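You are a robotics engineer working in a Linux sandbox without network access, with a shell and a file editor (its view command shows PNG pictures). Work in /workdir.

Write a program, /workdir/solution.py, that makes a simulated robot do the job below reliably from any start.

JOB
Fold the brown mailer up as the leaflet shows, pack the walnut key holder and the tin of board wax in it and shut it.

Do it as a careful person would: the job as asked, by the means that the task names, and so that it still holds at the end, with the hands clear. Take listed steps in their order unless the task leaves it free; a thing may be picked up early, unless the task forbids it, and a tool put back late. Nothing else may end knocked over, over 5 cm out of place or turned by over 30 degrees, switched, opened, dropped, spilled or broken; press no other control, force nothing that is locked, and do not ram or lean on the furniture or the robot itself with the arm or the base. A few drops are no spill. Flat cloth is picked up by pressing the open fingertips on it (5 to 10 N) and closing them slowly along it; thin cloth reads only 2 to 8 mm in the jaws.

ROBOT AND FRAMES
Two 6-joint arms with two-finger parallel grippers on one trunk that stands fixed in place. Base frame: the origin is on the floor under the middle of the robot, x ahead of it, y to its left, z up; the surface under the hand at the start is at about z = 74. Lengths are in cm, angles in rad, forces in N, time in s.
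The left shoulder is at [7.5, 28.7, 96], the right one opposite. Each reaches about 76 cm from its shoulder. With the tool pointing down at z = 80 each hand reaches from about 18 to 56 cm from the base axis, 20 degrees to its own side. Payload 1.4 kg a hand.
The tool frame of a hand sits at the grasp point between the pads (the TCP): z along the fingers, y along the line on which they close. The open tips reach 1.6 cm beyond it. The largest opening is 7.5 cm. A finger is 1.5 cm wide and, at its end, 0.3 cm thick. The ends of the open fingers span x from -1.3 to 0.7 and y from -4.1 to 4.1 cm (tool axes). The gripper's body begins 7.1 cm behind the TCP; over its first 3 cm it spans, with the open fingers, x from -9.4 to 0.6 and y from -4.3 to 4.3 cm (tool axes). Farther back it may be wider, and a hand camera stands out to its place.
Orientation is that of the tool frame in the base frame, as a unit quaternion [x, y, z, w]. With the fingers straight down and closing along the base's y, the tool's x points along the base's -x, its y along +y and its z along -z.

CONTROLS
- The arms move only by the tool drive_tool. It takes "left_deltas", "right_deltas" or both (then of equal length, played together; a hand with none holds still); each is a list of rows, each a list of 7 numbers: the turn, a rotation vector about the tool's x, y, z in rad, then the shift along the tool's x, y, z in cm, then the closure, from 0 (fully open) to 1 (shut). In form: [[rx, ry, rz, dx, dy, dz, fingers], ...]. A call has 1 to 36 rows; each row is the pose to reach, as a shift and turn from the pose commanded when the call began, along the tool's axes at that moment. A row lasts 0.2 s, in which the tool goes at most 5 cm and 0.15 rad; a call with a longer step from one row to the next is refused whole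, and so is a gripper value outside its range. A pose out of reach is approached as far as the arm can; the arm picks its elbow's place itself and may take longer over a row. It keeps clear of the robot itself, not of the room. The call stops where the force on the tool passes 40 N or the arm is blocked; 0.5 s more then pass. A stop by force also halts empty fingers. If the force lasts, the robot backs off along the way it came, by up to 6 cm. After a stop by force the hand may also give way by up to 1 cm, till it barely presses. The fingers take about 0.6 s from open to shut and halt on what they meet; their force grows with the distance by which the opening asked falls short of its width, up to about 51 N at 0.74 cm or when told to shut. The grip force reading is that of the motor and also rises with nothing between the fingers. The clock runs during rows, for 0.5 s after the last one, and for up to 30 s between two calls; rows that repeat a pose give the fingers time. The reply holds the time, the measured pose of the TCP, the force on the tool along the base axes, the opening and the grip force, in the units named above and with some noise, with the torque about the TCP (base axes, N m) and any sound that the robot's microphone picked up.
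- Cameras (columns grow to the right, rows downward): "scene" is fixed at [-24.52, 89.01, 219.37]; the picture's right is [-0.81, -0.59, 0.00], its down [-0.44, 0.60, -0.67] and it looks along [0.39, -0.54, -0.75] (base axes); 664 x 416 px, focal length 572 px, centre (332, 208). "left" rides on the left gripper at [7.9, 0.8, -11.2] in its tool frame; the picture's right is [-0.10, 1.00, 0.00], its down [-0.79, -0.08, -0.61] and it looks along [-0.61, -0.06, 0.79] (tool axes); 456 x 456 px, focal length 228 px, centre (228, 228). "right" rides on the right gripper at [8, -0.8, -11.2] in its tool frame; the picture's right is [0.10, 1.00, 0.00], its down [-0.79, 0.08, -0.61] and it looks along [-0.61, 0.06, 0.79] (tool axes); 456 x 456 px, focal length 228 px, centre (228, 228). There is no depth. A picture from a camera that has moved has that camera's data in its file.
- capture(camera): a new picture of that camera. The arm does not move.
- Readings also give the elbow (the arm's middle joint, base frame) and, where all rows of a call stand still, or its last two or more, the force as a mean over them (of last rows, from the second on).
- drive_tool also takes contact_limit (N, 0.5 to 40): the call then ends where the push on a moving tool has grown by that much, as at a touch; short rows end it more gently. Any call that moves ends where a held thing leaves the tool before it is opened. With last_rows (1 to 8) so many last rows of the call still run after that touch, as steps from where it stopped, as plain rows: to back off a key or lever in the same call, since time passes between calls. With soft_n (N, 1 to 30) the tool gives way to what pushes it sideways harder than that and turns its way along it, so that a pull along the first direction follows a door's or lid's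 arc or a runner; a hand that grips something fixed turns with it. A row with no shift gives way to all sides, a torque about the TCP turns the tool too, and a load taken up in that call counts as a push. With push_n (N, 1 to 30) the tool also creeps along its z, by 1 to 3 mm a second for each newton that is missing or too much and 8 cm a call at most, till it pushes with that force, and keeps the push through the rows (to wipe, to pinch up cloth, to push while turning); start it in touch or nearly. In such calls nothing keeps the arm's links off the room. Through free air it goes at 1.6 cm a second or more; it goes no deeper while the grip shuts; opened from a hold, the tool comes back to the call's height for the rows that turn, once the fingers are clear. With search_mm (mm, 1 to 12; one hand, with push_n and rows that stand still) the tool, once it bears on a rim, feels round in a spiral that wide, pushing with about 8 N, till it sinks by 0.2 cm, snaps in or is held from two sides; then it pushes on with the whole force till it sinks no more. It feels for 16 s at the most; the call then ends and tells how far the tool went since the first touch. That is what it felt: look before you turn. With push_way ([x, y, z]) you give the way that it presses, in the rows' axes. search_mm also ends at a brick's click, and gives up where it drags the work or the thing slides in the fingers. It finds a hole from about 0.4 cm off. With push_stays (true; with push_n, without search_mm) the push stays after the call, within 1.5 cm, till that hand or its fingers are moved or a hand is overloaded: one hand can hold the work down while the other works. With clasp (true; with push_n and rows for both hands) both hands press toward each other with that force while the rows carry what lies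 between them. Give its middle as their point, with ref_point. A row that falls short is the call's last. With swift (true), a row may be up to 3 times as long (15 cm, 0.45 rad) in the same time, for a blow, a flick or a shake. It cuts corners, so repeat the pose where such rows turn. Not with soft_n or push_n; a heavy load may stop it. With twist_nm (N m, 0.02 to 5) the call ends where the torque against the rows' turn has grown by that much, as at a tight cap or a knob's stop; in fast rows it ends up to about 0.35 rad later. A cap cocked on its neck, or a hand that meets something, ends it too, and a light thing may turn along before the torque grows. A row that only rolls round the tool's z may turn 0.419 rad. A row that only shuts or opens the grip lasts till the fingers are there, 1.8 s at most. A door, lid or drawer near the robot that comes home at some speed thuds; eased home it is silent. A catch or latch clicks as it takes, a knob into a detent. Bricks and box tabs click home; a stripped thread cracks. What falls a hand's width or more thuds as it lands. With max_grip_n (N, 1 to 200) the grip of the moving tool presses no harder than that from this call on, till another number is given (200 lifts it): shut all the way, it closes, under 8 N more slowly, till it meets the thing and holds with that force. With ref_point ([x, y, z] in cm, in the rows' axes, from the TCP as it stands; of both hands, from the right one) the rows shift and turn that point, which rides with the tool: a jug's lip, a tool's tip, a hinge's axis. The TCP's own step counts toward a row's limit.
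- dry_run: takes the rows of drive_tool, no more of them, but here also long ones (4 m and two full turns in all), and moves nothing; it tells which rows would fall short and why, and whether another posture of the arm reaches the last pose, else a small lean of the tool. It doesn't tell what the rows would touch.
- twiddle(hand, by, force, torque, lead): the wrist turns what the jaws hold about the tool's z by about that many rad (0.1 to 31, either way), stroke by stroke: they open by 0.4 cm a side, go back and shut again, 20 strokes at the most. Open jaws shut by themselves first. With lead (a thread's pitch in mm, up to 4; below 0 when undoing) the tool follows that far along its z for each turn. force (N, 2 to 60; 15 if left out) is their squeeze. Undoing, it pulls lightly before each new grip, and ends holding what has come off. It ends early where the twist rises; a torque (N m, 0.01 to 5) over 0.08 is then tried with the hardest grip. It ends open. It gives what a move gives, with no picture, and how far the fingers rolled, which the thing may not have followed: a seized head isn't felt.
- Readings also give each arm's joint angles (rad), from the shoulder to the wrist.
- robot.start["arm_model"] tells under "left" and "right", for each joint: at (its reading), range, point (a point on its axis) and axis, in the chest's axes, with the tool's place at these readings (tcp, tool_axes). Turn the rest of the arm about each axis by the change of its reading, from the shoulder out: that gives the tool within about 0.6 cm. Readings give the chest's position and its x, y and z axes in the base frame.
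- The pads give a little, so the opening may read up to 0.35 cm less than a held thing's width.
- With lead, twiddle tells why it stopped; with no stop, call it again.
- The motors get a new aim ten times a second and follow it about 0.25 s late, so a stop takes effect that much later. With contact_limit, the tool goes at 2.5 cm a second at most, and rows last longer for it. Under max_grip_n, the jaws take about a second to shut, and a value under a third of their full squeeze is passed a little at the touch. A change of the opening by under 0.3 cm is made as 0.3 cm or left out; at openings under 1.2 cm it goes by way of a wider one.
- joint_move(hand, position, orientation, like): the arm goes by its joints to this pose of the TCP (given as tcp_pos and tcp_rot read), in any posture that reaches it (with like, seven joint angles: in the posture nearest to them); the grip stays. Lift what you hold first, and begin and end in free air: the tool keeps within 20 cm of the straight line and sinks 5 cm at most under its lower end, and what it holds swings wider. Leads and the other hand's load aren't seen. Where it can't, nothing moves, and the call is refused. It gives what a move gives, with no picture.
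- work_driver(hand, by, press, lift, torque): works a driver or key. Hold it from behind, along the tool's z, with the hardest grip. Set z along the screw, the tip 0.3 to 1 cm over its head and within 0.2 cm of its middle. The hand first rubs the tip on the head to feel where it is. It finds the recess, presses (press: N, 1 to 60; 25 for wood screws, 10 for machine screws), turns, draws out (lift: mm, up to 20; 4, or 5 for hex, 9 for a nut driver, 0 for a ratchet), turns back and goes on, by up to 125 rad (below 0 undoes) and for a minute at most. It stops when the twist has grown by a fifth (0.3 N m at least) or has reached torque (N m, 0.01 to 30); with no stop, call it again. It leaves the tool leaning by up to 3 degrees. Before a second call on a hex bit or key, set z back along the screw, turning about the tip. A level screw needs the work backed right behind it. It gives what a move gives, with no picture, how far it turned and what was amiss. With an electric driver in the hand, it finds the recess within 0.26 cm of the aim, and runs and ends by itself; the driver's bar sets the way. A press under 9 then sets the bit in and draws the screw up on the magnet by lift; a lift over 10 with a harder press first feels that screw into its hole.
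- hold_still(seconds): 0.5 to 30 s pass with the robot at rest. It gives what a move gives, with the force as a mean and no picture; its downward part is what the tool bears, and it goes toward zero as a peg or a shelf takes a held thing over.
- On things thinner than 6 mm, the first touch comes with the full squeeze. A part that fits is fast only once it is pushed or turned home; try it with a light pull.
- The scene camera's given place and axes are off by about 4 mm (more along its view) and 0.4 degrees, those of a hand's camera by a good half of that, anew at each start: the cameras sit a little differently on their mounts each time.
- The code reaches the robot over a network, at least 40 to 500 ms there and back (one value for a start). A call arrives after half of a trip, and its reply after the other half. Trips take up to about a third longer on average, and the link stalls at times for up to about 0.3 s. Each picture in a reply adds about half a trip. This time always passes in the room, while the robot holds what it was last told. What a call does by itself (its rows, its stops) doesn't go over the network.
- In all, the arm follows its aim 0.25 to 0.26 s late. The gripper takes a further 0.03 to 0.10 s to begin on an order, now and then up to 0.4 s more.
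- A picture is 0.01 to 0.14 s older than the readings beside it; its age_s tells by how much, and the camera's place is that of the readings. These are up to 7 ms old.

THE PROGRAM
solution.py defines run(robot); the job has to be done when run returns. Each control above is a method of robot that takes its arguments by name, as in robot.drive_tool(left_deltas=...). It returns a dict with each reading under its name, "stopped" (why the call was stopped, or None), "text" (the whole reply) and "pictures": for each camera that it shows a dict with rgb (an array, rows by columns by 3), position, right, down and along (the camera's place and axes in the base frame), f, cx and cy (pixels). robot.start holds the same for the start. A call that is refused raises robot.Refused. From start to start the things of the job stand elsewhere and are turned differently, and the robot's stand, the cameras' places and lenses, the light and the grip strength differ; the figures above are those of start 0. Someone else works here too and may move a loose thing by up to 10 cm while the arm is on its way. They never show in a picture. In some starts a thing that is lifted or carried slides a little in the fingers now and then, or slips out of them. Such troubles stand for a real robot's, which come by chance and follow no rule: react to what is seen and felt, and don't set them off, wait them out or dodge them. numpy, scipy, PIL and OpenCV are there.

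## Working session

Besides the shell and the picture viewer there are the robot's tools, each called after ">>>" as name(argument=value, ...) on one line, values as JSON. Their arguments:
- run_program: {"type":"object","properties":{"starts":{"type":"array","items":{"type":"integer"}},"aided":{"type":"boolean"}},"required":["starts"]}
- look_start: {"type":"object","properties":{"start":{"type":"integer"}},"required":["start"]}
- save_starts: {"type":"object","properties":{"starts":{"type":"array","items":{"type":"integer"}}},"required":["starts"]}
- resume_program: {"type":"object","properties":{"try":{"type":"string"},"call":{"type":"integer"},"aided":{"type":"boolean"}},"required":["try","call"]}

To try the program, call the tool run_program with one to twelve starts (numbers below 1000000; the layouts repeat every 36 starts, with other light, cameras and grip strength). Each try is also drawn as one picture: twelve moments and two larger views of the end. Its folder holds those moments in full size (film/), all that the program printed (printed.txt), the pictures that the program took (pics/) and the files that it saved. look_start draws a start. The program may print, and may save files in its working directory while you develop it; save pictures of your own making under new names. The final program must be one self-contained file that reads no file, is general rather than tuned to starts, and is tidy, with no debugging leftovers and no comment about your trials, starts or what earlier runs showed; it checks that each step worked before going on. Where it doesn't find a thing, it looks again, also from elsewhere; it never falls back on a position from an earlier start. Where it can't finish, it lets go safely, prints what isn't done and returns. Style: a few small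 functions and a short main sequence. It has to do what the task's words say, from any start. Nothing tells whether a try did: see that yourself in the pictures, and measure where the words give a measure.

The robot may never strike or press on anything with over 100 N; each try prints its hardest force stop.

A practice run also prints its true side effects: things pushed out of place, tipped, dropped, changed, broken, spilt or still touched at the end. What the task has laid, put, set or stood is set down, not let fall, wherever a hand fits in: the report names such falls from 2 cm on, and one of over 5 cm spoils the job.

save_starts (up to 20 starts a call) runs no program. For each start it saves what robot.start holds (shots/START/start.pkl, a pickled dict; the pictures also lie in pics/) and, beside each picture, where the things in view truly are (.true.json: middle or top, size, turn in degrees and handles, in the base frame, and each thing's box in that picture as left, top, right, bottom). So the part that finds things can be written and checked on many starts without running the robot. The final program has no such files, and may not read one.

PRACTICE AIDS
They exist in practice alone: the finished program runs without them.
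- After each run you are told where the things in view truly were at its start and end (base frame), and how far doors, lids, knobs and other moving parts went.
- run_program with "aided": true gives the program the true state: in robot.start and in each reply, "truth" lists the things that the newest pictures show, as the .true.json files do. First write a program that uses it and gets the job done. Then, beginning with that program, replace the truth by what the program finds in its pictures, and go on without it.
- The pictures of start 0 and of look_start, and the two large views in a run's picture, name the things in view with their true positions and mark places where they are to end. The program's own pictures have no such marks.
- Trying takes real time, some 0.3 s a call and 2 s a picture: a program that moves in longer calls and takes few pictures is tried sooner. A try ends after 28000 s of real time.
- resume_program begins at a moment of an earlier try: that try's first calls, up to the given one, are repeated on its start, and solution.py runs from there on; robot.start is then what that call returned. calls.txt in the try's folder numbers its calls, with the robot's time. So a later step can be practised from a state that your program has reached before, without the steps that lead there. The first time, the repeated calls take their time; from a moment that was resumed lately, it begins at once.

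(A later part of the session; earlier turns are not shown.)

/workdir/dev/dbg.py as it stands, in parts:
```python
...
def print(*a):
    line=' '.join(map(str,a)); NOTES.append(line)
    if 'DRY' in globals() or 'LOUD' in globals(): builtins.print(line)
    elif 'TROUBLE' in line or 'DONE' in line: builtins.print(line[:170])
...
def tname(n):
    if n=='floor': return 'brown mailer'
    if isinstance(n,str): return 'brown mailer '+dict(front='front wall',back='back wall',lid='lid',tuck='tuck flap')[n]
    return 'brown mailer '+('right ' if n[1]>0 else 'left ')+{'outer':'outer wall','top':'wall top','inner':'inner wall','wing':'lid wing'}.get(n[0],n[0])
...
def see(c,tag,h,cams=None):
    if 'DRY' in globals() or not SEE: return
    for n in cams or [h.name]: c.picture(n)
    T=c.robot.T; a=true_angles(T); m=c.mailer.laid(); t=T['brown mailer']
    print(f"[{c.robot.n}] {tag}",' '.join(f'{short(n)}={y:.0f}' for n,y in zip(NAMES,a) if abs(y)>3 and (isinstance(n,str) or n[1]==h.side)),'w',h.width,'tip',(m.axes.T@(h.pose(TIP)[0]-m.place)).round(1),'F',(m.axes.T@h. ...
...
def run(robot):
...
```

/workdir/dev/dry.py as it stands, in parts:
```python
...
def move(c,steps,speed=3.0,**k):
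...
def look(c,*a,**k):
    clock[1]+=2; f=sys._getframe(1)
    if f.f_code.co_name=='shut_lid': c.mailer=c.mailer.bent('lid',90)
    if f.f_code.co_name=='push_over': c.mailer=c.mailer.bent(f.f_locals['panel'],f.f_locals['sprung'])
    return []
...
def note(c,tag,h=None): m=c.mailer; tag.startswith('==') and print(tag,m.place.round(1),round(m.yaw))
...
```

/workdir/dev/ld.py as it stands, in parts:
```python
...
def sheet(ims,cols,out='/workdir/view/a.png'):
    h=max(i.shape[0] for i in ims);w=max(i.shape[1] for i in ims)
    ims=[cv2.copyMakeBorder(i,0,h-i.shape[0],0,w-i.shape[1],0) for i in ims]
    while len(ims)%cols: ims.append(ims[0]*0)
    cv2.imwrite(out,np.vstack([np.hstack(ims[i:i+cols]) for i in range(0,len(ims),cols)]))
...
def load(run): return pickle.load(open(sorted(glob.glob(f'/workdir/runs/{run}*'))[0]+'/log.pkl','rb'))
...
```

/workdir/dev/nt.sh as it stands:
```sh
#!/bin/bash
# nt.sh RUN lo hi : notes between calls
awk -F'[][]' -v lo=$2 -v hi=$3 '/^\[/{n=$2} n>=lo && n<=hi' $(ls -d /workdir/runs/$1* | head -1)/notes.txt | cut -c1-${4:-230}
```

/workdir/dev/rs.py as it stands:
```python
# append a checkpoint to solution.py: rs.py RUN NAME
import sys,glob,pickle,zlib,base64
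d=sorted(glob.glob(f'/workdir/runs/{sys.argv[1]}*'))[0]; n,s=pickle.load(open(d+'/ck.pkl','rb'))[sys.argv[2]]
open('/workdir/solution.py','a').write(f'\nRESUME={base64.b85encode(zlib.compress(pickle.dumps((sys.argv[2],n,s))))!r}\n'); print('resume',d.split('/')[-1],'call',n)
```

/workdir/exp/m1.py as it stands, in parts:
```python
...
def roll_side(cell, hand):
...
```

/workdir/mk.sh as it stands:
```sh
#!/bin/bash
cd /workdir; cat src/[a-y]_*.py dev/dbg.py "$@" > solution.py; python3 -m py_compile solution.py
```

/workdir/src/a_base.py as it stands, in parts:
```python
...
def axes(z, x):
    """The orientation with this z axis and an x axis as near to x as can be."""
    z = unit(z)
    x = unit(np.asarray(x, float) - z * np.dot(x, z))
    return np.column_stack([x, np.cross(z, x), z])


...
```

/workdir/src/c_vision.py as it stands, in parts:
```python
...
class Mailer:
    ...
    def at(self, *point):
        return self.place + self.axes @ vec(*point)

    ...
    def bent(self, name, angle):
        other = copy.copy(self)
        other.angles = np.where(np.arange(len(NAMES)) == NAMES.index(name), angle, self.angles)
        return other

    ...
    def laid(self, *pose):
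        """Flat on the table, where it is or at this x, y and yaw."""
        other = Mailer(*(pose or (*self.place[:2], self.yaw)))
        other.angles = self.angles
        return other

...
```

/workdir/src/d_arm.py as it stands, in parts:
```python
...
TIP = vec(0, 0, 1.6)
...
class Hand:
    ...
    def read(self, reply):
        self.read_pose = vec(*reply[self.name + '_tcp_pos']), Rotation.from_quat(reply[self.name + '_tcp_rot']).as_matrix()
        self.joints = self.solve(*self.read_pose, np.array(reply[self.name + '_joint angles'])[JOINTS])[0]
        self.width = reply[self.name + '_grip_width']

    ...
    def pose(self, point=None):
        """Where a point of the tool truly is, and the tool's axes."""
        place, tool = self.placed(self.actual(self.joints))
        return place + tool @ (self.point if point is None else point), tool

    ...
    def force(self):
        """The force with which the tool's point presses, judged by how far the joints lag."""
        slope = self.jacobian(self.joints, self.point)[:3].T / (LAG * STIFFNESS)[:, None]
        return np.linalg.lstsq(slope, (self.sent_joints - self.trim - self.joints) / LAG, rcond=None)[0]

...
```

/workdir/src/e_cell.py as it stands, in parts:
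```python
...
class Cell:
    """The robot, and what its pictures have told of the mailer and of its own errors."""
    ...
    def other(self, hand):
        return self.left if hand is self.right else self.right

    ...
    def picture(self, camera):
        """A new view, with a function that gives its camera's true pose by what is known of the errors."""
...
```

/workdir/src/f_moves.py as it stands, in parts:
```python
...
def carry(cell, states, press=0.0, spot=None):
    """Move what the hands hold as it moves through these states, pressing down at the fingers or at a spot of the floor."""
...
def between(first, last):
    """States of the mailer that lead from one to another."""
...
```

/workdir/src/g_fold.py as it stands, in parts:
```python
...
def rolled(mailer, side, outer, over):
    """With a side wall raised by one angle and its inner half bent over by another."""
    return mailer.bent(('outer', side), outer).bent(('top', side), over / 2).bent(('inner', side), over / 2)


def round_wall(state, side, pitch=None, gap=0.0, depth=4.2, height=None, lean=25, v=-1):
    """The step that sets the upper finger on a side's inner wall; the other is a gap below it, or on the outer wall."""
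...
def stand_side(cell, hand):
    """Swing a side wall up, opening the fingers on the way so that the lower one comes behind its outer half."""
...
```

```bash
cd /workdir && cat > exp/m2.py <<'EOF'
LOUD=True
def peek(c,tag,h,cams=None):
    [c.picture(n) for n in(h.name,c.other(h).name,'scene')]; T=c.robot.T; g=lambda n:T[tname(n)]['now']; m=c.mailer.laid(); s=h.side; at,tool=h.pose(TIP); o,t,i=g(('outer',s)),g(('top',s)),g(('inner',s)); S=lambda a:np.sin(np.radians(a))
    b=T['brown mailer']; print(c.robot.n,tag,'o %.1f t %.1f i %.1f f %.1f b %.1f fe %.0f be %.0f w %.0f u %.2f'%(o,t,i,g('front'),g('back'),g(('front ear',s)),g(('back ear',s)),g(('wing',s)),9.82+6.3*S(90-o)-.67*S(t+o-90)+6.4*S(o+t+i-270)),'gap',h.width,'tip',(m.axes.T@(at-m.place)).round(1),'F',(m.axes.T@h.force()).round(0),b['centre'],b['yaw'],'CLICK'*c.clicked)
Cell.see=peek
def squeeze_side(cell, hand):
    side, flat = hand.side, cell.mailer.laid()
    def astride(gap, tilt=0):
        return dict(round_wall(flat, side, 89 + tilt), at=flat.at((10.05 - max(gap, 1) / 2 + tilt / 14) * side, -1, 2), gap=gap, rows=4)
    cell.clicked = False
    for g in (3,1.7,1.35,1.0,0.65,0):
        cell.move({hand: [astride(g)]}, 1.5); cell.see(f'g{g}',hand)
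        if cell.clicked: break
def work(cell):
    hand=cell.left
    carry(cell, between(cell.mailer, cell.mailer.bent('back', 80)), 5, (0, 5.9))
    stand_side(cell, hand)
    carry(cell, [cell.mailer.bent('back', 87)], 6, (0, 5.9))
    roll_side(cell, hand)
    squeeze_side(cell, hand)
EOF
./mk.sh exp/m2.py && python3 dev/rs.py 094_start2/ raised@217 2>&1 | tail -1; ls -d runs/094_start2*
```

```text
NotADirectoryError: [Errno 20] Not a directory: '/workdir/runs/094_start2/calls.txt/ck.pkl'
runs/094_start2
runs/094_start26
runs/094_start27
```

```bash
cd /workdir && ./mk.sh exp/m2.py && python3 dev/rs.py 094_start2 raised@217 2>&1 | tail -1
```

```text
resume 094_start2 call 217
```

>>> resume_program(try="094_start2", call=217, aided=true)

```text
start 2: the program ran to its end; ended at 506 s after 34 calls; force stops 0; side effects: order box right back ear is still touched; order box left side is still touched; order box left inner is still touched; order box left dust is still touched; picture: runs/096_start2/film.png
truly, at the start (base frame, cm): brown mailer middle [41.0, 0.6, 74.1], turned -40.0 degrees; walnut key holder middle [28.5, 39.8, 74.9], turned -21.0 degrees; brown mailer inside top [41.2, 0.9, 74.3], turned -40.0 degrees; tin of board wax middle [39.4, -27.8, 74.9], turned -61.0 degrees; brown mailer front wall middle [35.2, -6.3, 74.1], turned to 0.0 degrees (shut 90.0, open 0.0); brown mailer left wall top middle [28.3, 11.2, 74.1], turned to 0.0 degrees (shut 90.0, open 0.0); brown mailer left outer wall middle [31.0, 9.0, 74.1], turned to -0.0 degrees (shut 90.0, open 0.0); brown mailer left inner wall middle [25.7, 13.4, 74.1], turned to 0.0 degrees (shut 90.0, open 0.0); brown mailer left back ear middle [37.4, 15.3, 74.1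], turned to 0.0 degrees (shut 90.0, open 0.0); brown mailer left front ear middle [26.0, 1.6, 74.1], turned to -0.0 degrees (shut 90.0, open 0.0); brown mailer right front ear middle [44.6, -14.0, 74.1], turned to -0.0 degrees (shut 90.0, open 0.0); brown mailer left lid wing middle [44.1, 21.5, 74.1], turned to 0.0 degrees (shut 90.0, open 0.0); brown mailer back wall middle [46.8, 7.6, 74.1], turned to -0.0 degrees (shut 90.0, open 0.0); brown mailer right outer wall middle [51.0, -7.7, 74.1], turned to -0.0 degrees (shut 90.0, open 0.0); brown mailer right wall top middle [53.6, -9.9, 74.1], turned to 0.0 degrees (shut 90.0, open 0.0); brown mailer lid middle [52.5, 14.4, 74.1], turned to -0.0 degrees (shut 90.0, open 0.0)
truly, at the end (base frame, cm): brown mailer middle [41.3, 8.0, 74.2], turned -95.0 degrees; tin of board wax middle [39.4, -27.8, 74.9], turned -61.0 degrees; brown mailer right back ear middle [43.9, -1.9, 77.3], turned to 86.0 degrees (shut 90.0, open 0.0); brown mailer left front ear middle [38.7, 17.8, 77.3], turned to 89.6 degrees (shut 90.0, open 0.0); brown mailer left inner wall middle [42.1, 17.2, 77.6], turned to 110.1 degrees (shut 90.0, open 0.0); brown mailer left outer wall middle [42.2, 17.8, 77.3], turned to 89.9 degrees (shut 90.0, open 0.0); brown mailer left wall top middle [42.2, 17.5, 80.6], turned to 69.9 degrees (shut 90.0, open 0.0); brown mailer right front ear middle [37.0, -1.5, 77.3], turned to 82.5 degrees (shut 90.0, open 0.0); brown mailer right outer wall middle [40.2, -5.0, 74.2], turned to 0.6 degrees (shut 90.0, open 0.0); brown mailer right wall top middle [39.8, -8.4, 74.2], turned to 0.0 degrees (shut 90.0, open 0.0); brown mailer right lid wing middle [48.2, -3.7, 86.0], turned to 0.6 degrees (shut 90.0,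 open 0.0); brown mailer front wall middle [35.3, 8.5, 77.3], turned to 86.6 degrees (shut 90.0, open 0.0); brown mailer back wall middle [47.4, 7.5, 77.3], turned to 87.0 degrees (shut 90.0, open 0.0); brown mailer right inner wall middle [39.5, -11.8, 74.3], turned to 0.0 degrees (shut 90.0, open 0.0); brown mailer left lid wing middle [48.0, 16.9, 86.6], turned to 70.0 degrees (shut 90.0, open 0.0); brown mailer lid middle [49.2, 7.3, 85.9], turned to -14.1 degrees (shut 90.0, open 0.0)
truly, parts that move: brown mailer front wall turns from 90 (shut) to 0 (open) degrees: 0 at the start, 0 to 160 on the way, 86.6 at the end; brown mailer left wall top turns from 90 (shut) to 0 (open) degrees: 0 at the start, 0 to 98.1 on the way, 69.9 at the end; brown mailer left outer wall turns from 90 (shut) to 0 (open) degrees: -0 at the start, -0 to 89.9 on the way, 89.9 at the end; brown mailer left inner wall turns from 90 (shut) to 0 (open) degrees: 0 at the start, 0 to 110.2 on the way, 110.1 at the end; brown mailer left back ear turns from 90 (shut) to 0 (open) degrees: 0 at the start, -24.5 to 146.5 on the way, 89.4 at the end; brown mailer left front ear turns from 90 (shut) to 0 (open) degrees: -0 at the start, -73.9 to 157.9 on the way, 89.6 at the end; brown mailer right front ear turns from 90 (shut) to 0 (open) degrees: -0 at the start, -73.9 to 155.9 on the way, 82.5 at the end; brown mailer left lid wing turns from 90 (shut) to 0 (open) degrees: 0 at the start, -7.6 to 70 on the way, 70 at the end
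222 stood o 79.0 t 4.9 i 4.1 f 86.1 b 80.3 fe 88 be 87 w -1 u 11.32 gap 7.28 tip [-12.   -1.    5.8] F [ 3.  2. -1.] [39.0, 7.3, 74.3] -82.0 
227 rolled o 89.1 t 98.1 i 62.9 f 86.6 b 87.2 fe 89 be 89 w 1 u 7.08 gap 3.33 tip [-7.7 -0.8  2.4] F [  1.   3. -15.] [39.5, 6.8, 74.1] -84.0 
231 g3 o 89.1 t 97.3 i 64.0 f 86.6 b 87.2 fe 89 be 89 w 44 u 7.11 gap 3.02 tip [-8.4  0.3  2.5] F [-2. -4.  7.] [41.0, 7.7, 74.1] -93.0 
235 g1.7 o 89.0 t 86.7 i 78.8 f 86.6 b 87.5 fe 89 be 89 w 56 u 7.55 gap 1.94 tip [-8.5  0.6  2.7] F [-1. -3.  3.] [41.4, 7.9, 74.2] -96.0 
239 g1.35 o 89.1 t 77.3 i 92.7 f 86.6 b 87.4 fe 89 be 89 w 58 u 8.06 gap 1.61 tip [-8.7  0.5  2.7] F [-2. -3.  4.] [41.4, 7.9, 74.2] -95.0 
243 g1.0 o 89.8 t 69.6 i 108.3 f 86.6 b 87.1 fe 90 be 89 w 63 u 8.96 gap 1.14 tip [-8.9  0.6  2.8] F [-1. -2.  2.] [41.3, 7.9, 74.2] -95.0 
247 g0.65 o 89.9 t 69.3 i 109.5 f 86.6 b 87.1 fe 90 be 89 w 65 u 9.06 gap 1.04 tip [-9.   0.6  2.8] F [-1. -3.  2.] [41.3, 7.9, 74.2] -95.0 
251 g0 o 89.9 t 69.9 i 110.2 f 86.6 b 87.0 fe 90 be 89 w 70 u 9.20 gap 0.89 tip [-9.1  0.5  2.7] F [-0. -2.  1.] [41.3, 8.0, 74.2] -95.0 
DONE
```

```bash
cd /workdir && cat dev/pv.py | cut -c1-200; python3 dev/pv.py 096 225-231
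```

```text
# raw pictures by call number: pv.py RUN n n n ... [s=scale] [c=cols]
exec(open('/workdir/dev/ld.py').read())
P={r['n']:(k['camera'],r) for n,k,r in load(sys.argv[1])[1:] if n=='capture'}; o=dict(s=1,c=3); ims=[]; ns=[]
for a in sys.argv[2:]:
    if '=' in a: o[a[0]]=float(a[2:])
    elif '-' in a: lo,hi=map(int,a.split('-')); ns+=[n for n in range(lo,hi+1) if n in P]
    else: ns.append(int(a))
for n in ns:
    cam,r=P[n]; im=(255*(r['pictures'][cam]['rgb'][:,:,::-1]/255.)**.8).astype(np.uint8)
    if cam=='scene': im=im[:,104:560]
    im=cv2.resize(im,None,fx=o['s'],fy=o['s'],interpolation=cv2.INTER_AREA); cv2.putText(im,f'{n} {cam}',(3,14),0,.5,(0,255,255),1); ims.append(im)
sheet(ims,int(o['c']))
```

View /workdir/view/a.png

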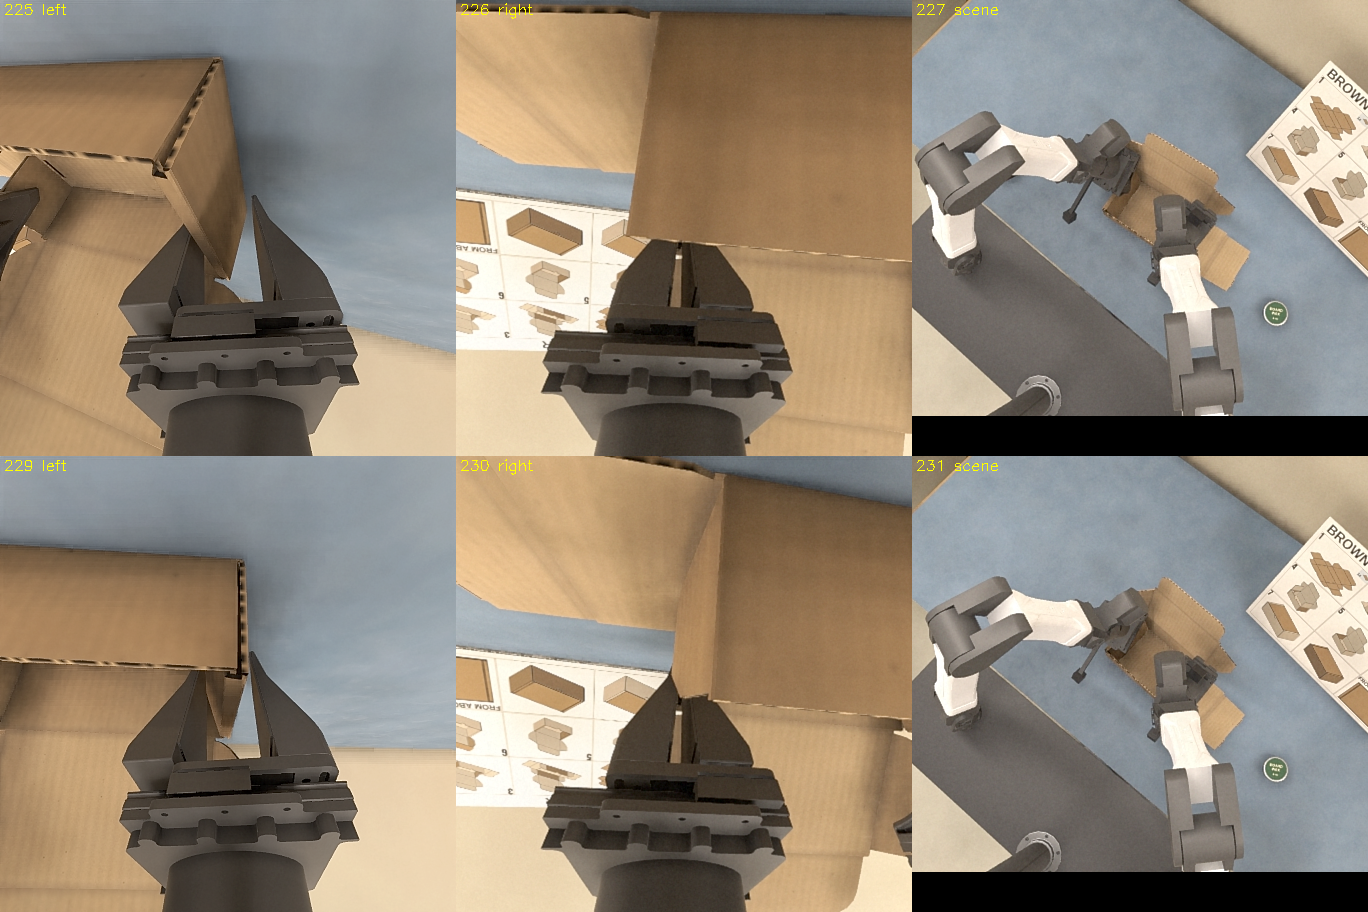

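```bash
cd /workdir && cat dev/ld.py | cut -c1-220; cat > /tmp/q.py <<'EOF'
exec(open('/workdir/dev/ld.py').read())
from scipy.spatial.transform import Rotation
for run,ns in(('096',(219,223,224,228,232,244)),('095',(250,264,268,269))):
  for n,k,r in load(run)[1:]:
    if r and r.get('n') in ns and n=='drive_tool':
        R=Rotation.from_quat(r['left_tcp_rot']).as_matrix(); p=np.array(r['left_tcp_pos'])
        print(r['n'],p,'z',R[:,2].round(2),'x',R[:,0].round(2),r['left_joint angles'],'corner',(p+R@[-9.4,0,-7.1]).round(1))
print(load('096')[0][2].get('arm_model',{}).get('left',{}).get('range'))
EOF
python3 /tmp/q.py
```

```text
import glob,pickle,sys,time
for f in sorted(glob.glob('/workdir/src/[a-y]_*.py')): exec(compile(open(f).read(),f,'exec'))
np.set_printoptions(precision=2,suppress=True,linewidth=200)
def draw(m,view,sc=1):
    im=cv2.resize(view.rgb[:,:,::-1].clip(0,255).astype(np.uint8),None,fx=sc,fy=sc,interpolation=cv2.INTER_CUBIC)
    _,px,n,pan,beh=m.edges(view)
    for p,b in zip(px,beh): cv2.circle(im,tuple(np.int32((p+.5)*sc*16-8)),12,(0,255,0) if b else (0,0,255),-1,cv2.LINE_AA,4)
    return im
def sheet(ims,cols,out='/workdir/view/a.png'):
    h=max(i.shape[0] for i in ims);w=max(i.shape[1] for i in ims)
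    ims=[cv2.copyMakeBorder(i,0,h-i.shape[0],0,w-i.shape[1],0) for i in ims]
    while len(ims)%cols: ims.append(ims[0]*0)
    cv2.imwrite(out,np.vstack([np.hstack(ims[i:i+cols]) for i in range(0,len(ims),cols)]))
exec(open('/workdir/dev/dbg.py').read())
del print
def load(run): return pickle.load(open(sorted(glob.glob(f'/workdir/runs/{run}*'))[0]+'/log.pkl','rb'))
class Replay:
    """feeds the logged readings and commands into a Cell; yields at captures"""
    def __init__(s,L): s.L=L; s.start=L[0][2]; s.Refused=Exception; s.cur=None; s.T={t['name']:t for t in s.start.get('truth',[])}
    def capture(s,camera): return s.cur
    def walk(s,c):
        for i,(n,k,r) in enumerate(s.L[1:],1):
            if n=='drive_tool':
                for h,hd in c.hands.items():
                    if h+'_deltas' in k:
                        p,R=hd.sent; q=hd.sent_joints
                        for row in np.array(k[h+'_deltas']): P=(p+R@row[3:6],R@rot(row[:3])); q=hd.solve(*P,q)[0]
                        hd.sent=P; hd.sent_joints=q
                    hd.read(r)
            if n=='capture':
                s.cur=r
                for t in r.get('truth',[]): s.T[t['name']]=t
                yield i,k['camera']
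219 [38.84 21.88 80.76] z [ 0.42 -0.81 -0.41] x [-0.91 -0.35 -0.23] [-0.227, 0.586, 0.0, 2.367, -0.316, 0.483, 0.297] corner [44.4 30.9 85.9]
223 [38.82 21.86 80.76] z [ 0.42 -0.81 -0.41] x [-0.91 -0.35 -0.24] [-0.227, 0.586, 0.0, 2.367, -0.316, 0.483, 0.297] corner [44.4 30.9 85.9]
224 [39.18 16.41 78.19] z [ 0.44 -0.26 -0.86] x [-0.9  -0.14 -0.42] [0.279, 0.377, 0.0, 2.339, -0.101, 1.436, 0.391] corner [44.5 19.6 88.2]
228 [40.21 16.51 78.3 ] z [ 0.48 -0.05 -0.87] x [-0.87 -0.09 -0.48] [0.391, 0.398, 0.0, 2.258, -0.002, 1.714, 0.431] corner [45.  17.7 89. ]
232 [40.47 16.71 78.53] z [ 0.49 -0.06 -0.87] x [-0.87 -0.05 -0.49] [0.379, 0.391, 0.0, 2.258, -0.009, 1.693, 0.375] corner [45.2 17.6 89.3]
244 [40.47 17.2  78.63] z [ 0.5  -0.07 -0.87] x [-0.87  0.01 -0.5 ] [0.372, 0.382, 0.0, 2.271, -0.023, 1.688, 0.311] corner [45.1 17.6 89.5]
250 [41.42 21.89 79.96] z [ 0.4  -0.8  -0.44] x [-0.91 -0.36 -0.19] [-0.204, 0.656, 0.0, 2.236, -0.237, 0.524, 0.339] corner [47.1 31.  84.8]
264 [40.95 17.51 77.03] z [ 0.39 -0.21 -0.9 ] x [-0.92 -0.11 -0.37] [0.255, 0.476, 0.0, 2.201, 0.017, 1.464, 0.347] corner [46.9 20.  86.9]
268 [42.15 17.08 77.5 ] z [ 0.43 -0.15 -0.89] x [-0.9  -0.16 -0.41] [0.284, 0.476, 0.0, 2.173, 0.017, 1.541, 0.415] corner [47.6 19.6 87.6]
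269 [41.77 18.05 77.84] z [ 0.43 -0.   -0.9 ] x [-0.9   0.03 -0.43] [0.353, 0.475, 0.0, 2.131, 0.115, 1.717, 0.293] corner [47.2 17.8 88.3]
[[-2.58309, 3.01942], [-1.53589, 2.05949], [0.0, 0.0], [0.03491, 3.05433], [-1.53589, 1.53589], [0.03491, 3.10669], [-2.05949, 2.05949]]
```

```bash
cd /workdir && cat > /tmp/q.py <<'EOF'
exec(open('/workdir/dev/ld.py').read())
P={r['n']:r for n,k,r in load('096')[1:] if n=='capture'}
ims=[cv2.resize(P[n]['pictures']['scene']['rgb'][90:260,230:430,::-1],None,fx=3.3,fy=3.3,interpolation=cv2.INTER_CUBIC) for n in(227,231)]
sheet(ims,2)
EOF
python3 /tmp/q.py
```

```text
(no output)
```

View /workdir/view/a.png

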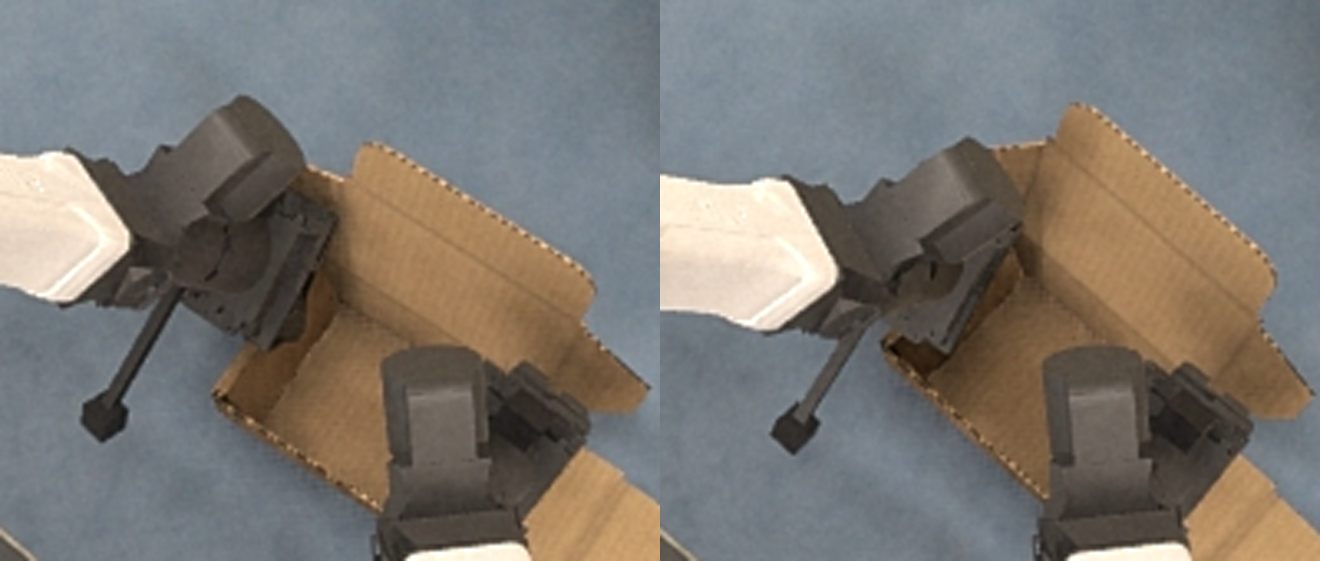

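```bash
cd /workdir && python3 - <<'EOF'
s=open('exp/m2.py').read()
s=s[:s.index('def squeeze_side')].replace("'gap',h.width,","'gap',h.width,[r for n,k,r in c.robot.L if n=='drive_tool'][-1][h.name+'_grip_force'],")
s+='''def squeeze_side(cell, hand):
    side, flat = hand.side, cell.mailer.laid()
    def astride(gap, tilt=0):
        return dict(round_wall(flat, side, 89 + tilt), at=flat.at((10.05 - max(gap, 1) / 2 + tilt / 14) * side, -1, 2), gap=gap, rows=4)
    cell.clicked = False
    cell.move({hand: [astride(3), astride(1.1)]}, 1.5); cell.see('1.1',hand)
    for f in (7,11,16,24,34,200):
        cell.move({hand: [dict(gap=0,rows=4)]}, max_grip_n=f); cell.see(f'f{f}',hand)
        cell.move({hand: [dict(rows=4)]}, max_grip_n=2); cell.see(f'relax',hand)
        if cell.clicked: break
def work(cell):
    hand=cell.left
    carry(cell, between(cell.mailer, cell.mailer.bent('back', 80)), 5, (0, 5.9))
    stand_side(cell, hand)
    side=hand.side
    cell.mailer=rolled(cell.mailer,side,80,12)
    cell.look(1,5,0.1,{('outer',side):4,('top',side):4,('inner',side):4,'back':2,('back ear',-side):6})
    cell.note('stood',hand)
    carry(cell, [cell.mailer.bent('back', 87)], 6, (0, 5.9))
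    roll_side(cell, hand)
    squeeze_side(cell, hand)
'''
open('exp/m2.py','w').write(s)
EOF
./mk.sh exp/m2.py && python3 dev/rs.py 094_start2 raised@217 2>&1 | tail -1
```

```text
resume 094_start2 call 217
```

>>> resume_program(try="094_start2", call=217, aided=true)

```text
start 2: the program ran to its end; ended at 537 s after 65 calls; force stops 0; side effects: order box right back ear is still touched; order box left side is still touched; order box left inner is still touched; picture: runs/097_start2/film.png
truly, at the start (base frame, cm): brown mailer middle [41.0, 0.6, 74.1], turned -40.0 degrees; walnut key holder middle [28.5, 39.8, 74.9], turned -21.0 degrees; brown mailer inside top [41.2, 0.9, 74.3], turned -40.0 degrees; tin of board wax middle [39.4, -27.8, 74.9], turned -61.0 degrees; brown mailer front wall middle [35.2, -6.3, 74.1], turned to 0.0 degrees (shut 90.0, open 0.0); brown mailer left wall top middle [28.3, 11.2, 74.1], turned to 0.0 degrees (shut 90.0, open 0.0); brown mailer left outer wall middle [31.0, 9.0, 74.1], turned to -0.0 degrees (shut 90.0, open 0.0); brown mailer left inner wall middle [25.7, 13.4, 74.1], turned to 0.0 degrees (shut 90.0, open 0.0); brown mailer left back ear middle [37.4, 15.3, 74.1], turned to 0.0 degrees (shut 90.0, open 0.0); brown mailer left front ear middle [26.0, 1.6, 74.1], turned to -0.0 degrees (shut 90.0, open 0.0); brown mailer right front ear middle [44.6, -14.0, 74.1], turned to -0.0 degrees (shut 90.0, open 0.0); brown mailer left lid wing middle [44.1, 21.5, 74.1], turned to 0.0 degrees (shut 90.0, open 0.0); brown mailer back wall middle [46.8, 7.6, 74.1], turned to -0.0 degrees (shut 90.0, open 0.0); brown mailer right outer wall middle [51.0, -7.7, 74.1], turned to -0.0 degrees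 (shut 90.0, open 0.0); brown mailer right wall top middle [53.6, -9.9, 74.1], turned to 0.0 degrees (shut 90.0, open 0.0); brown mailer lid middle [52.5, 14.4, 74.1], turned to -0.0 degrees (shut 90.0, open 0.0)
truly, at the end (base frame, cm): brown mailer middle [38.6, 6.9, 74.2], turned -80.0 degrees; walnut key holder middle [28.5, 39.8, 74.9], turned -21.0 degrees; brown mailer inside top [39.0, 7.0, 74.3], turned -80.0 degrees; tin of board wax middle [39.4, -27.8, 74.9], turned -61.0 degrees; brown mailer left inner wall middle [37.0, 16.0, 77.6], turned to 108.2 degrees (shut 90.0, open 0.0); brown mailer left outer wall middle [36.9, 16.6, 77.3], turned to 89.9 degrees (shut 90.0, open 0.0); brown mailer right back ear middle [43.7, -1.6, 77.3], turned to 93.6 degrees (shut 90.0, open 0.0); brown mailer left wall top middle [36.9, 16.3, 80.6], turned to 71.9 degrees (shut 90.0, open 0.0); brown mailer left front ear middle [33.5, 15.7, 77.3], turned to 89.6 degrees (shut 90.0, open 0.0); brown mailer right front ear middle [37.0, -3.4, 77.3], turned to 82.6 degrees (shut 90.0, open 0.0); brown mailer right outer wall middle [41.0, -5.8, 74.2], turned to 0.5 degrees (shut 90.0, open 0.0); brown mailer right wall top middle [41.6, -9.3, 74.2], turned to 0.0 degrees (shut 90.0, open 0.0); brown mailer right lid wing middle [47.1, -2.7, 86.2], turned to 0.6 degrees (shut 90.0, open 0.0); brown mailer back wall middle [44.6, 8.0, 77.3], turned to 87.0 degrees (shut 90.0, open 0.0); brown mailer front wall middle [32.6, 5.8, 77.3], turned to 86.0 degrees (shut 90.0, open 0.0); brown mailer left lid wing middle [43.2, 19.0, 86.2], turned to -1.4 degrees (shut 90.0, open 0.0)
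truly, parts that move: brown mailer front wall turns from 90 (shut) to 0 (open) degrees: 0 at the start, 0 to 86.1 on the way, 86 at the end; brown mailer left wall top turns from 90 (shut) to 0 (open) degrees: 0 at the start, 0 to 97.8 on the way, 71.9 at the end; brown mailer left outer wall turns from 90 (shut) to 0 (open) degrees: -0 at the start, -0 to 89.9 on the way, 89.9 at the end; brown mailer left inner wall turns from 90 (shut) to 0 (open) degrees: 0 at the start, 0 to 109.8 on the way, 108.2 at the end; brown mailer left back ear turns from 90 (shut) to 0 (open) degrees: 0 at the start, 0 to 89.4 on the way, 89.4 at the end; brown mailer left front ear turns from 90 (shut) to 0 (open) degrees: -0 at the start, -0 to 89.6 on the way, 89.6 at the end; brown mailer right front ear turns from 90 (shut) to 0 (open) degrees: -0 at the start, -0 to 82.7 on the way, 82.6 at the end; brown mailer left lid wing turns from 90 (shut) to 0 (open) degrees: 0 at the start, -1.5 to 0 on the way, -1.4 at the end
222 stood o 78.9 t 5.0 i 4.1 f 85.1 b 80.5 fe 88 be 87 w -1 u 11.33 gap 7.28 0.1 tip [-11.9  -1.1   5.8] F [ 2.  1. -1.] [38.9, 7.2, 74.3] -81.0 
[225] stood: [39.1  7.   0.3] -82 t1 true [38.9  7.2  0.3] -81 t1 q[349  74] front=88/85 back=80/80 Rfe=85/83 Rbe=92/99 Lbe=74/87 Lo=78/79 | tip [-13.    2.4   5.5] F [ 2.  0. -1.] w 7.28
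230 rolled o 89.0 t 97.8 i 60.0 f 86.0 b 87.0 fe 89 be 89 w -2 u 6.74 gap 3.44 0.5 tip [-7.9 -1.6  1.8] F [-1.  1. -5.] [38.6, 6.1, 74.1] -77.0 
234 1.1 o 89.6 t 70.4 i 104.8 f 86.0 b 87.0 fe 90 be 89 w -2 u 8.65 gap 1.27 12.2 tip [-8.4 -1.1  2.2] F [-2.  0.  1.] [38.7, 6.1, 74.1] -78.0 
238 f7 o 89.9 t 70.2 i 109.8 f 86.0 b 87.0 fe 90 be 89 w -2 u 9.19 gap 0.99 6.3 tip [-8.9 -0.8  2.1] F [-1. -0.  0.] [38.7, 6.6, 74.2] -79.0 
242 relax o 89.9 t 70.3 i 109.7 f 86.0 b 87.0 fe 90 be 89 w -2 u 9.19 gap 0.99 6.1 tip [-8.9 -0.9  2.1] F [-1. -0.  0.] [38.7, 6.6, 74.2] -79.0 
246 f11 o 89.9 t 70.4 i 109.7 f 86.0 b 87.0 fe 90 be 89 w -2 u 9.20 gap 0.97 10.3 tip [-9.  -0.8  2.1] F [-1. -0.  1.] [38.7, 6.6, 74.2] -79.0 
250 relax o 89.9 t 70.4 i 109.6 f 86.0 b 87.0 fe 90 be 89 w -2 u 9.19 gap 0.99 6.0 tip [-9.  -0.8  2.1] F [-1. -0.  1.] [38.7, 6.6, 74.2] -79.0 
254 f16 o 89.9 t 70.5 i 109.5 f 86.0 b 87.0 fe 90 be 89 w -2 u 9.19 gap 0.95 14.7 tip [-9.  -0.8  2.1] F [-1. -0.  1.] [38.7, 6.6, 74.2] -79.0 
258 relax o 89.9 t 70.6 i 109.5 f 86.0 b 87.0 fe 90 be 89 w -2 u 9.20 gap 0.99 6.1 tip [-9.  -0.8  2.2] F [-1. -0.  1.] [38.7, 6.6, 74.2] -79.0 
262 f24 o 89.9 t 70.7 i 109.3 f 86.0 b 87.0 fe 90 be 89 w -2 u 9.19 gap 0.93 20.2 tip [-9.  -0.8  2.2] F [-1. -0.  1.] [38.7, 6.7, 74.2] -79.0 
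266 relax o 89.9 t 70.8 i 109.3 f 86.0 b 87.0 fe 90 be 89 w -1 u 9.20 gap 0.99 6.0 tip [-9.  -0.8  2.2] F [-1. -0.  1.] [38.7, 6.7, 74.2] -79.0 
270 f34 o 89.9 t 71.0 i 109.1 f 86.0 b 87.0 fe 90 be 89 w -1 u 9.20 gap 0.93 30.3 tip [-9.1 -0.8  2.2] F [-1. -0.  1.] [38.7, 6.7, 74.2] -79.0 
274 relax o 89.9 t 71.1 i 109.0 f 86.0 b 87.1 fe 90 be 89 w -1 u 9.20 gap 0.99 5.9 tip [-9.1 -0.8  2.2] F [-1. -1.  2.] [38.7, 6.7, 74.2] -79.0 
278 f200 o 89.9 t 71.9 i 108.3 f 86.0 b 87.0 fe 90 be 89 w -1 u 9.21 gap 0.89 54.5 tip [-9.3 -0.7  2.2] F [-0. -1.  1.] [38.6, 6.9, 74.2] -80.0 
282 relax o 89.9 t 71.9 i 108.2 f 86.0 b 87.0 fe 90 be 89 w -1 u 9.19 gap 0.97 5.6 tip [-9.3 -0.7  2.2] F [-0. -1.  1.] [38.6, 6.9, 74.2] -80.0 
DONE
```

```bash
cd /workdir && cat dev/ckat.py | cut -c1-250; cat dev/tabs.py | cut -c1-250; python3 dev/tabs.py 090_start1 090_start21 090_start33 090_start6 094_start13 094_start26 094_start27 094_start33 094_start10 2>&1 | cut -c1-200 | head -50
```

```text
# ckat.py RUN : replay with the run's own program, add checkpoints at every cell.see / cell.note (name tag@call)
import sys,glob,pickle,time,os
D=sorted(glob.glob(f'/workdir/runs/{sys.argv[1]}*'))[0]
G={}; exec(compile(open(D+'/solution.py').read(),'solution.py','exec'),G)
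L=[x for x in pickle.load(open(D+'/log.pkl','rb')) if x[0]!='note']; N=int(sys.argv[2]) if len(sys.argv)>2 else 1e9
class End(Exception): pass
class R:
    Refused=type('R',(Exception,),{}); start=L[0][2]; i=0
    def __getattr__(s,n):
        def f(**k):
            s.i+=1
            if s.i>=len(L) or L[s.i][2]['n']>N or L[s.i][0]!=n or L[s.i][1].get('camera')!=k.get('camera'): raise End(s.i)
            return L[s.i][2]
        return f
G['Log'].save=lambda s:0
for m in('see','note'):
    def hook(c,tag,*a,old=getattr(G['Cell'],m)): G['ck'](c,f'{tag}@{c.robot.n}'); old(c,tag,*a)
    setattr(G['Cell'],m,hook)
try: G['run'](R())
except End as e: print('end of log at',e)
old=pickle.load(open(D+'/ck.pkl','rb')); new={k:v for k,v in G['CK'].items() if '@' in k and k[0]!='='}; old.update(new); pickle.dump(old,open(D+'/ck.pkl','wb')); print(' '.join(new))
exec(open('/workdir/dev/ld.py').read())
S=lambda a:np.sin(np.radians(a))
for d in sorted(sum([glob.glob('runs/'+a+'*') for a in sys.argv[1:]],[])):
    try: L=pickle.load(open(d+'/log.pkl','rb'))[1:]
    except Exception: continue
    for s in(-1,1):
        last=None; out=[]
        for n,k,r in L:
            if n=='drive_tool' and 'click' in str(r.get('heard')): out.append(f"CLICK{r['n']}")
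            if n=='capture':
                T={t['name']:t for t in r.get('truth',[])}
                try: o,t,i=[T[tname((x,s))]['now'] for x in('outer','top','inner')]
                except KeyError: continue
                if t+i>170 and (last is None or abs(t-last)>1.5):
                    last=t; out.append('%d: o%.1f t%.1f i%.1f u%.2f f%.0f'%(r['n'],o,t,i,9.82+6.3*S(90-o)-.67*S(t+o-90)+6.4*S(o+t+i-270),T.get('brown mailer front wall',{}).get('now',0)))
        if last: print(d[5:],s,' | '.join(out[:7]))
090_start1 -1 CLICK252 | 255: o89.6 t81.4 i97.9 u9.08 f0 | 266: o89.6 t94.9 i85.4 u9.18 f0 | CLICK291 | 303: o89.6 t93.1 i86.2 u9.07 f0
090_start1 1 CLICK252 | CLICK291 | 294: o89.6 t81.8 i97.5 u9.08 f89 | 303: o89.6 t93.7 i85.7 u9.08 f0
090_start21 -1 CLICK288 | 291: o89.6 t81.4 i97.8 u9.07 f0 | 302: o89.6 t93.6 i85.7 u9.07 f0 | CLICK327
090_start21 1 CLICK288 | CLICK327 | 330: o89.6 t81.3 i98.0 u9.08 f89 | 339: o89.6 t93.3 i86.0 u9.07 f0
090_start6 -1 257: o89.6 t79.4 i99.8 u9.07 f86 | CLICK260 | 266: o89.6 t93.7 i85.6 u9.07 f0 | CLICK305 | 449: o89.6 t92.1 i87.2 u9.07 f89
090_start6 1 CLICK260 | CLICK305 | 308: o89.6 t81.9 i97.4 u9.08 f89 | 323: o89.6 t93.2 i86.1 u9.07 f0
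094_start13 -1 CLICK241 | 243: o89.6 t80.0 i99.2 u9.07 f88 | 252: o89.6 t93.3 i86.1 u9.08 f0 | CLICK293
094_start13 1 CLICK241 | CLICK293 | 296: o89.6 t82.1 i97.2 u9.08 f89 | 307: o89.6 t94.9 i85.5 u9.20 f89
094_start26 -1 CLICK254 | 257: o89.6 t81.8 i97.5 u9.08 f88 | 268: o89.6 t93.8 i85.6 u9.08 f0 | CLICK294
094_start26 1 CLICK254 | CLICK294 | 297: o89.6 t81.3 i97.9 u9.07 f89 | 306: o89.6 t94.9 i85.5 u9.20 f89
094_start27 -1 CLICK257 | 258: o89.6 t80.0 i99.2 u9.07 f88 | 267: o89.6 t93.7 i85.6 u9.07 f0 | CLICK305
094_start27 1 CLICK257 | CLICK305 | 308: o89.6 t82.1 i97.2 u9.08 f89 | 317: o89.6 t93.0 i86.4 u9.08 f0
094_start33 -1 CLICK219 | 222: o89.6 t82.2 i97.1 u9.08 f0 | 233: o89.6 t93.4 i86.0 u9.08 f0 | CLICK259 | 497: o89.6 t91.8 i87.5 u9.07 f90
094_start33 1 CLICK219 | CLICK259 | 262: o89.6 t81.7 i97.6 u9.08 f89 | 271: o89.6 t93.6 i85.8 u9.08 f0
```

```bash
cd /workdir && cat > /tmp/q.py <<'EOF'
exec(open('/workdir/dev/ld.py').read())
for run in('094_start10','094_start13','094_start26','094_start27','094_start33','090_start1','090_start21','090_start6'):
  L=[x for x in load(run)[1:] if x[0]=='drive_tool']
  for i,(n,k,r) in enumerate(L):
    if k.get('max_grip_n')==3:
        h='left' if 'left_deltas' in k else 'right'
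        print(run[4:],r['n'],h[0],' | '.join('z%.2f w%.2f g%.0f F%.0f%s'%(x[h+'_tcp_pos'][2]-74,x[h+'_grip_width'],x[h+'_grip_force'],x[h+'_wrist_force'][2],' CL'*('click' in str(x.get('heard')))) for _,_,x in L[i-1:i+4]))
EOF
python3 /tmp/q.py
```

```text
start10 256 l z3.18 w0.86 g57 F-1 | z2.43 w0.99 g6 F7 | z2.61 w0.87 g58 F-3 | z2.54 w1.44 g5 F3 | z10.65 w4.05 g0 F-2
start10 288 l z5.27 w5.60 g49 F8 | z2.99 w5.76 g3 F8 | z3.16 w5.38 g57 F-4 | z3.60 w5.38 g57 F6 | z9.74 w5.38 g57 F-14
start10 334 l z4.74 w0.82 g58 F6 | z2.30 w0.99 g5 F6 | z2.38 w0.86 g58 F-6 | z2.50 w1.43 g5 F0 | z10.91 w4.05 g0 F-2
start10 366 l z5.39 w5.60 g52 F3 | z4.77 w5.83 g7 F22 | z5.17 w5.72 g51 F6 | z5.12 w5.78 g54 F14 | z11.39 w5.76 g54 F-11
start13 239 l z3.77 w0.87 g58 F-2 | z3.40 w1.02 g6 F11 | z3.59 w0.90 g58 F-4 | z3.55 w1.46 g5 F6 CL | z11.64 w3.97 g0 F-2
start13 293 r z3.44 w0.87 g58 F1 | z1.68 w0.99 g4 F9 CL | z1.95 w0.87 g59 F-4 | z9.73 w3.97 g0 F-1 | z8.86 w0.00 g44 F3
start26 254 l z3.23 w0.88 g57 F-0 | z2.18 w1.04 g6 F8 CL | z2.31 w0.88 g57 F-1 | z10.25 w3.98 g0 F-2 | z8.33 w0.00 g44 F2
start26 294 r z4.00 w0.85 g57 F0 | z2.43 w0.95 g5 F8 CL | z2.97 w0.87 g57 F-4 | z11.08 w3.96 g0 F-1 | z10.07 w0.00 g44 F1
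start27 254 l z4.65 w0.90 g50 F-4 | z4.14 w0.98 g5 F10 | z4.55 w0.90 g54 F-3 | z4.13 w1.43 g3 F7 | z12.03 w4.03 g0 F-1 CL
start27 305 r z3.79 w0.87 g54 F0 | z1.99 w0.98 g5 F7 CL | z2.24 w0.87 g54 F-4 | z10.42 w3.98 g0 F-1 | z9.23 w0.00 g41 F2
start33 219 l z4.19 w0.90 g59 F2 | z2.38 w1.03 g5 F6 CL | z2.56 w0.88 g59 F-7 | z10.61 w3.97 g0 F-1 | z9.37 w0.00 g45 F1
start33 259 r z3.84 w0.84 g59 F-0 | z1.92 w0.96 g4 F9 CL | z2.49 w0.86 g59 F-5 | z10.71 w3.96 g0 F-2 | z8.96 w0.00 g45 F1
start1 252 l z3.66 w0.86 g53 F-1 | z3.13 w0.97 g6 F9 CL | z3.40 w0.87 g60 F-1 | z11.47 w3.97 g0 F-2 | z9.32 w0.00 g46 F1
start1 291 r z3.83 w0.86 g59 F0 | z2.07 w0.99 g4 F8 CL | z2.39 w0.86 g60 F-4 | z10.13 w3.95 g0 F-2 | z9.75 w0.00 g46 F1
start21 288 l z3.77 w0.86 g59 F-2 | z2.68 w0.96 g5 F6 CL | z2.87 w0.86 g60 F-3 | z10.81 w3.97 g0 F-2 | z9.08 w0.00 g45 F1
start21 327 r z3.87 w0.86 g59 F-1 | z2.02 w0.96 g4 F7 CL | z2.45 w0.86 g59 F-5 | z10.64 w3.97 g0 F-1 | z9.67 w0.00 g46 F0
start6 253 l z4.83 w0.90 g55 F-0 | z4.36 w0.97 g7 F12 | z4.74 w0.88 g58 F-2 | z4.34 w1.45 g3 F7 | z12.42 w4.05 g0 F-1
start6 305 r z4.08 w0.85 g58 F2 | z1.90 w0.97 g4 F11 CL | z2.31 w0.88 g58 F-4 | z9.91 w3.98 g0 F-1 | z24.30 w7.47 g0 F1
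```

```bash
cd /workdir && dev/nt.sh 094_start10 255 300 250; python3 dev/pv.py 094_start10 260-292 s=0.6 c=5
```

```text
[261] squeezed: [42.4  8.2  0.2] -91 t0 true [42.2  8.7  0.1] -90 t0 q[151  49] front=87/83 Rfe=74/74 Lfe=74/81 Lbe=76/78 Lo=42/51 Lt=90/41 Li=90/64 | tip [-8.6 -5.1  9. ] F [ 0. -1.  4.] w 4.05
[261] TROUBLE the side wall has sprung back ['fold_side:1352', 'squeeze_side:1314']
[269] == fold_side_l: [42.3  8.2  0.2] -91 t0 true [42.2  8.8  0.1] -90 t0 q[441  34] front=87/83 Rfe=74/74 Rbe=88/81 Lfe=74/81 Lbe=76/80 Lo=48/50 Lt=59/41 Li=48/64
[294] TROUBLE the mailer is not to be seen where it should be ['fold_side:1352', 'squeeze_side:1310', '_loglook:1751', 'look:818', 'best_match:804']
```

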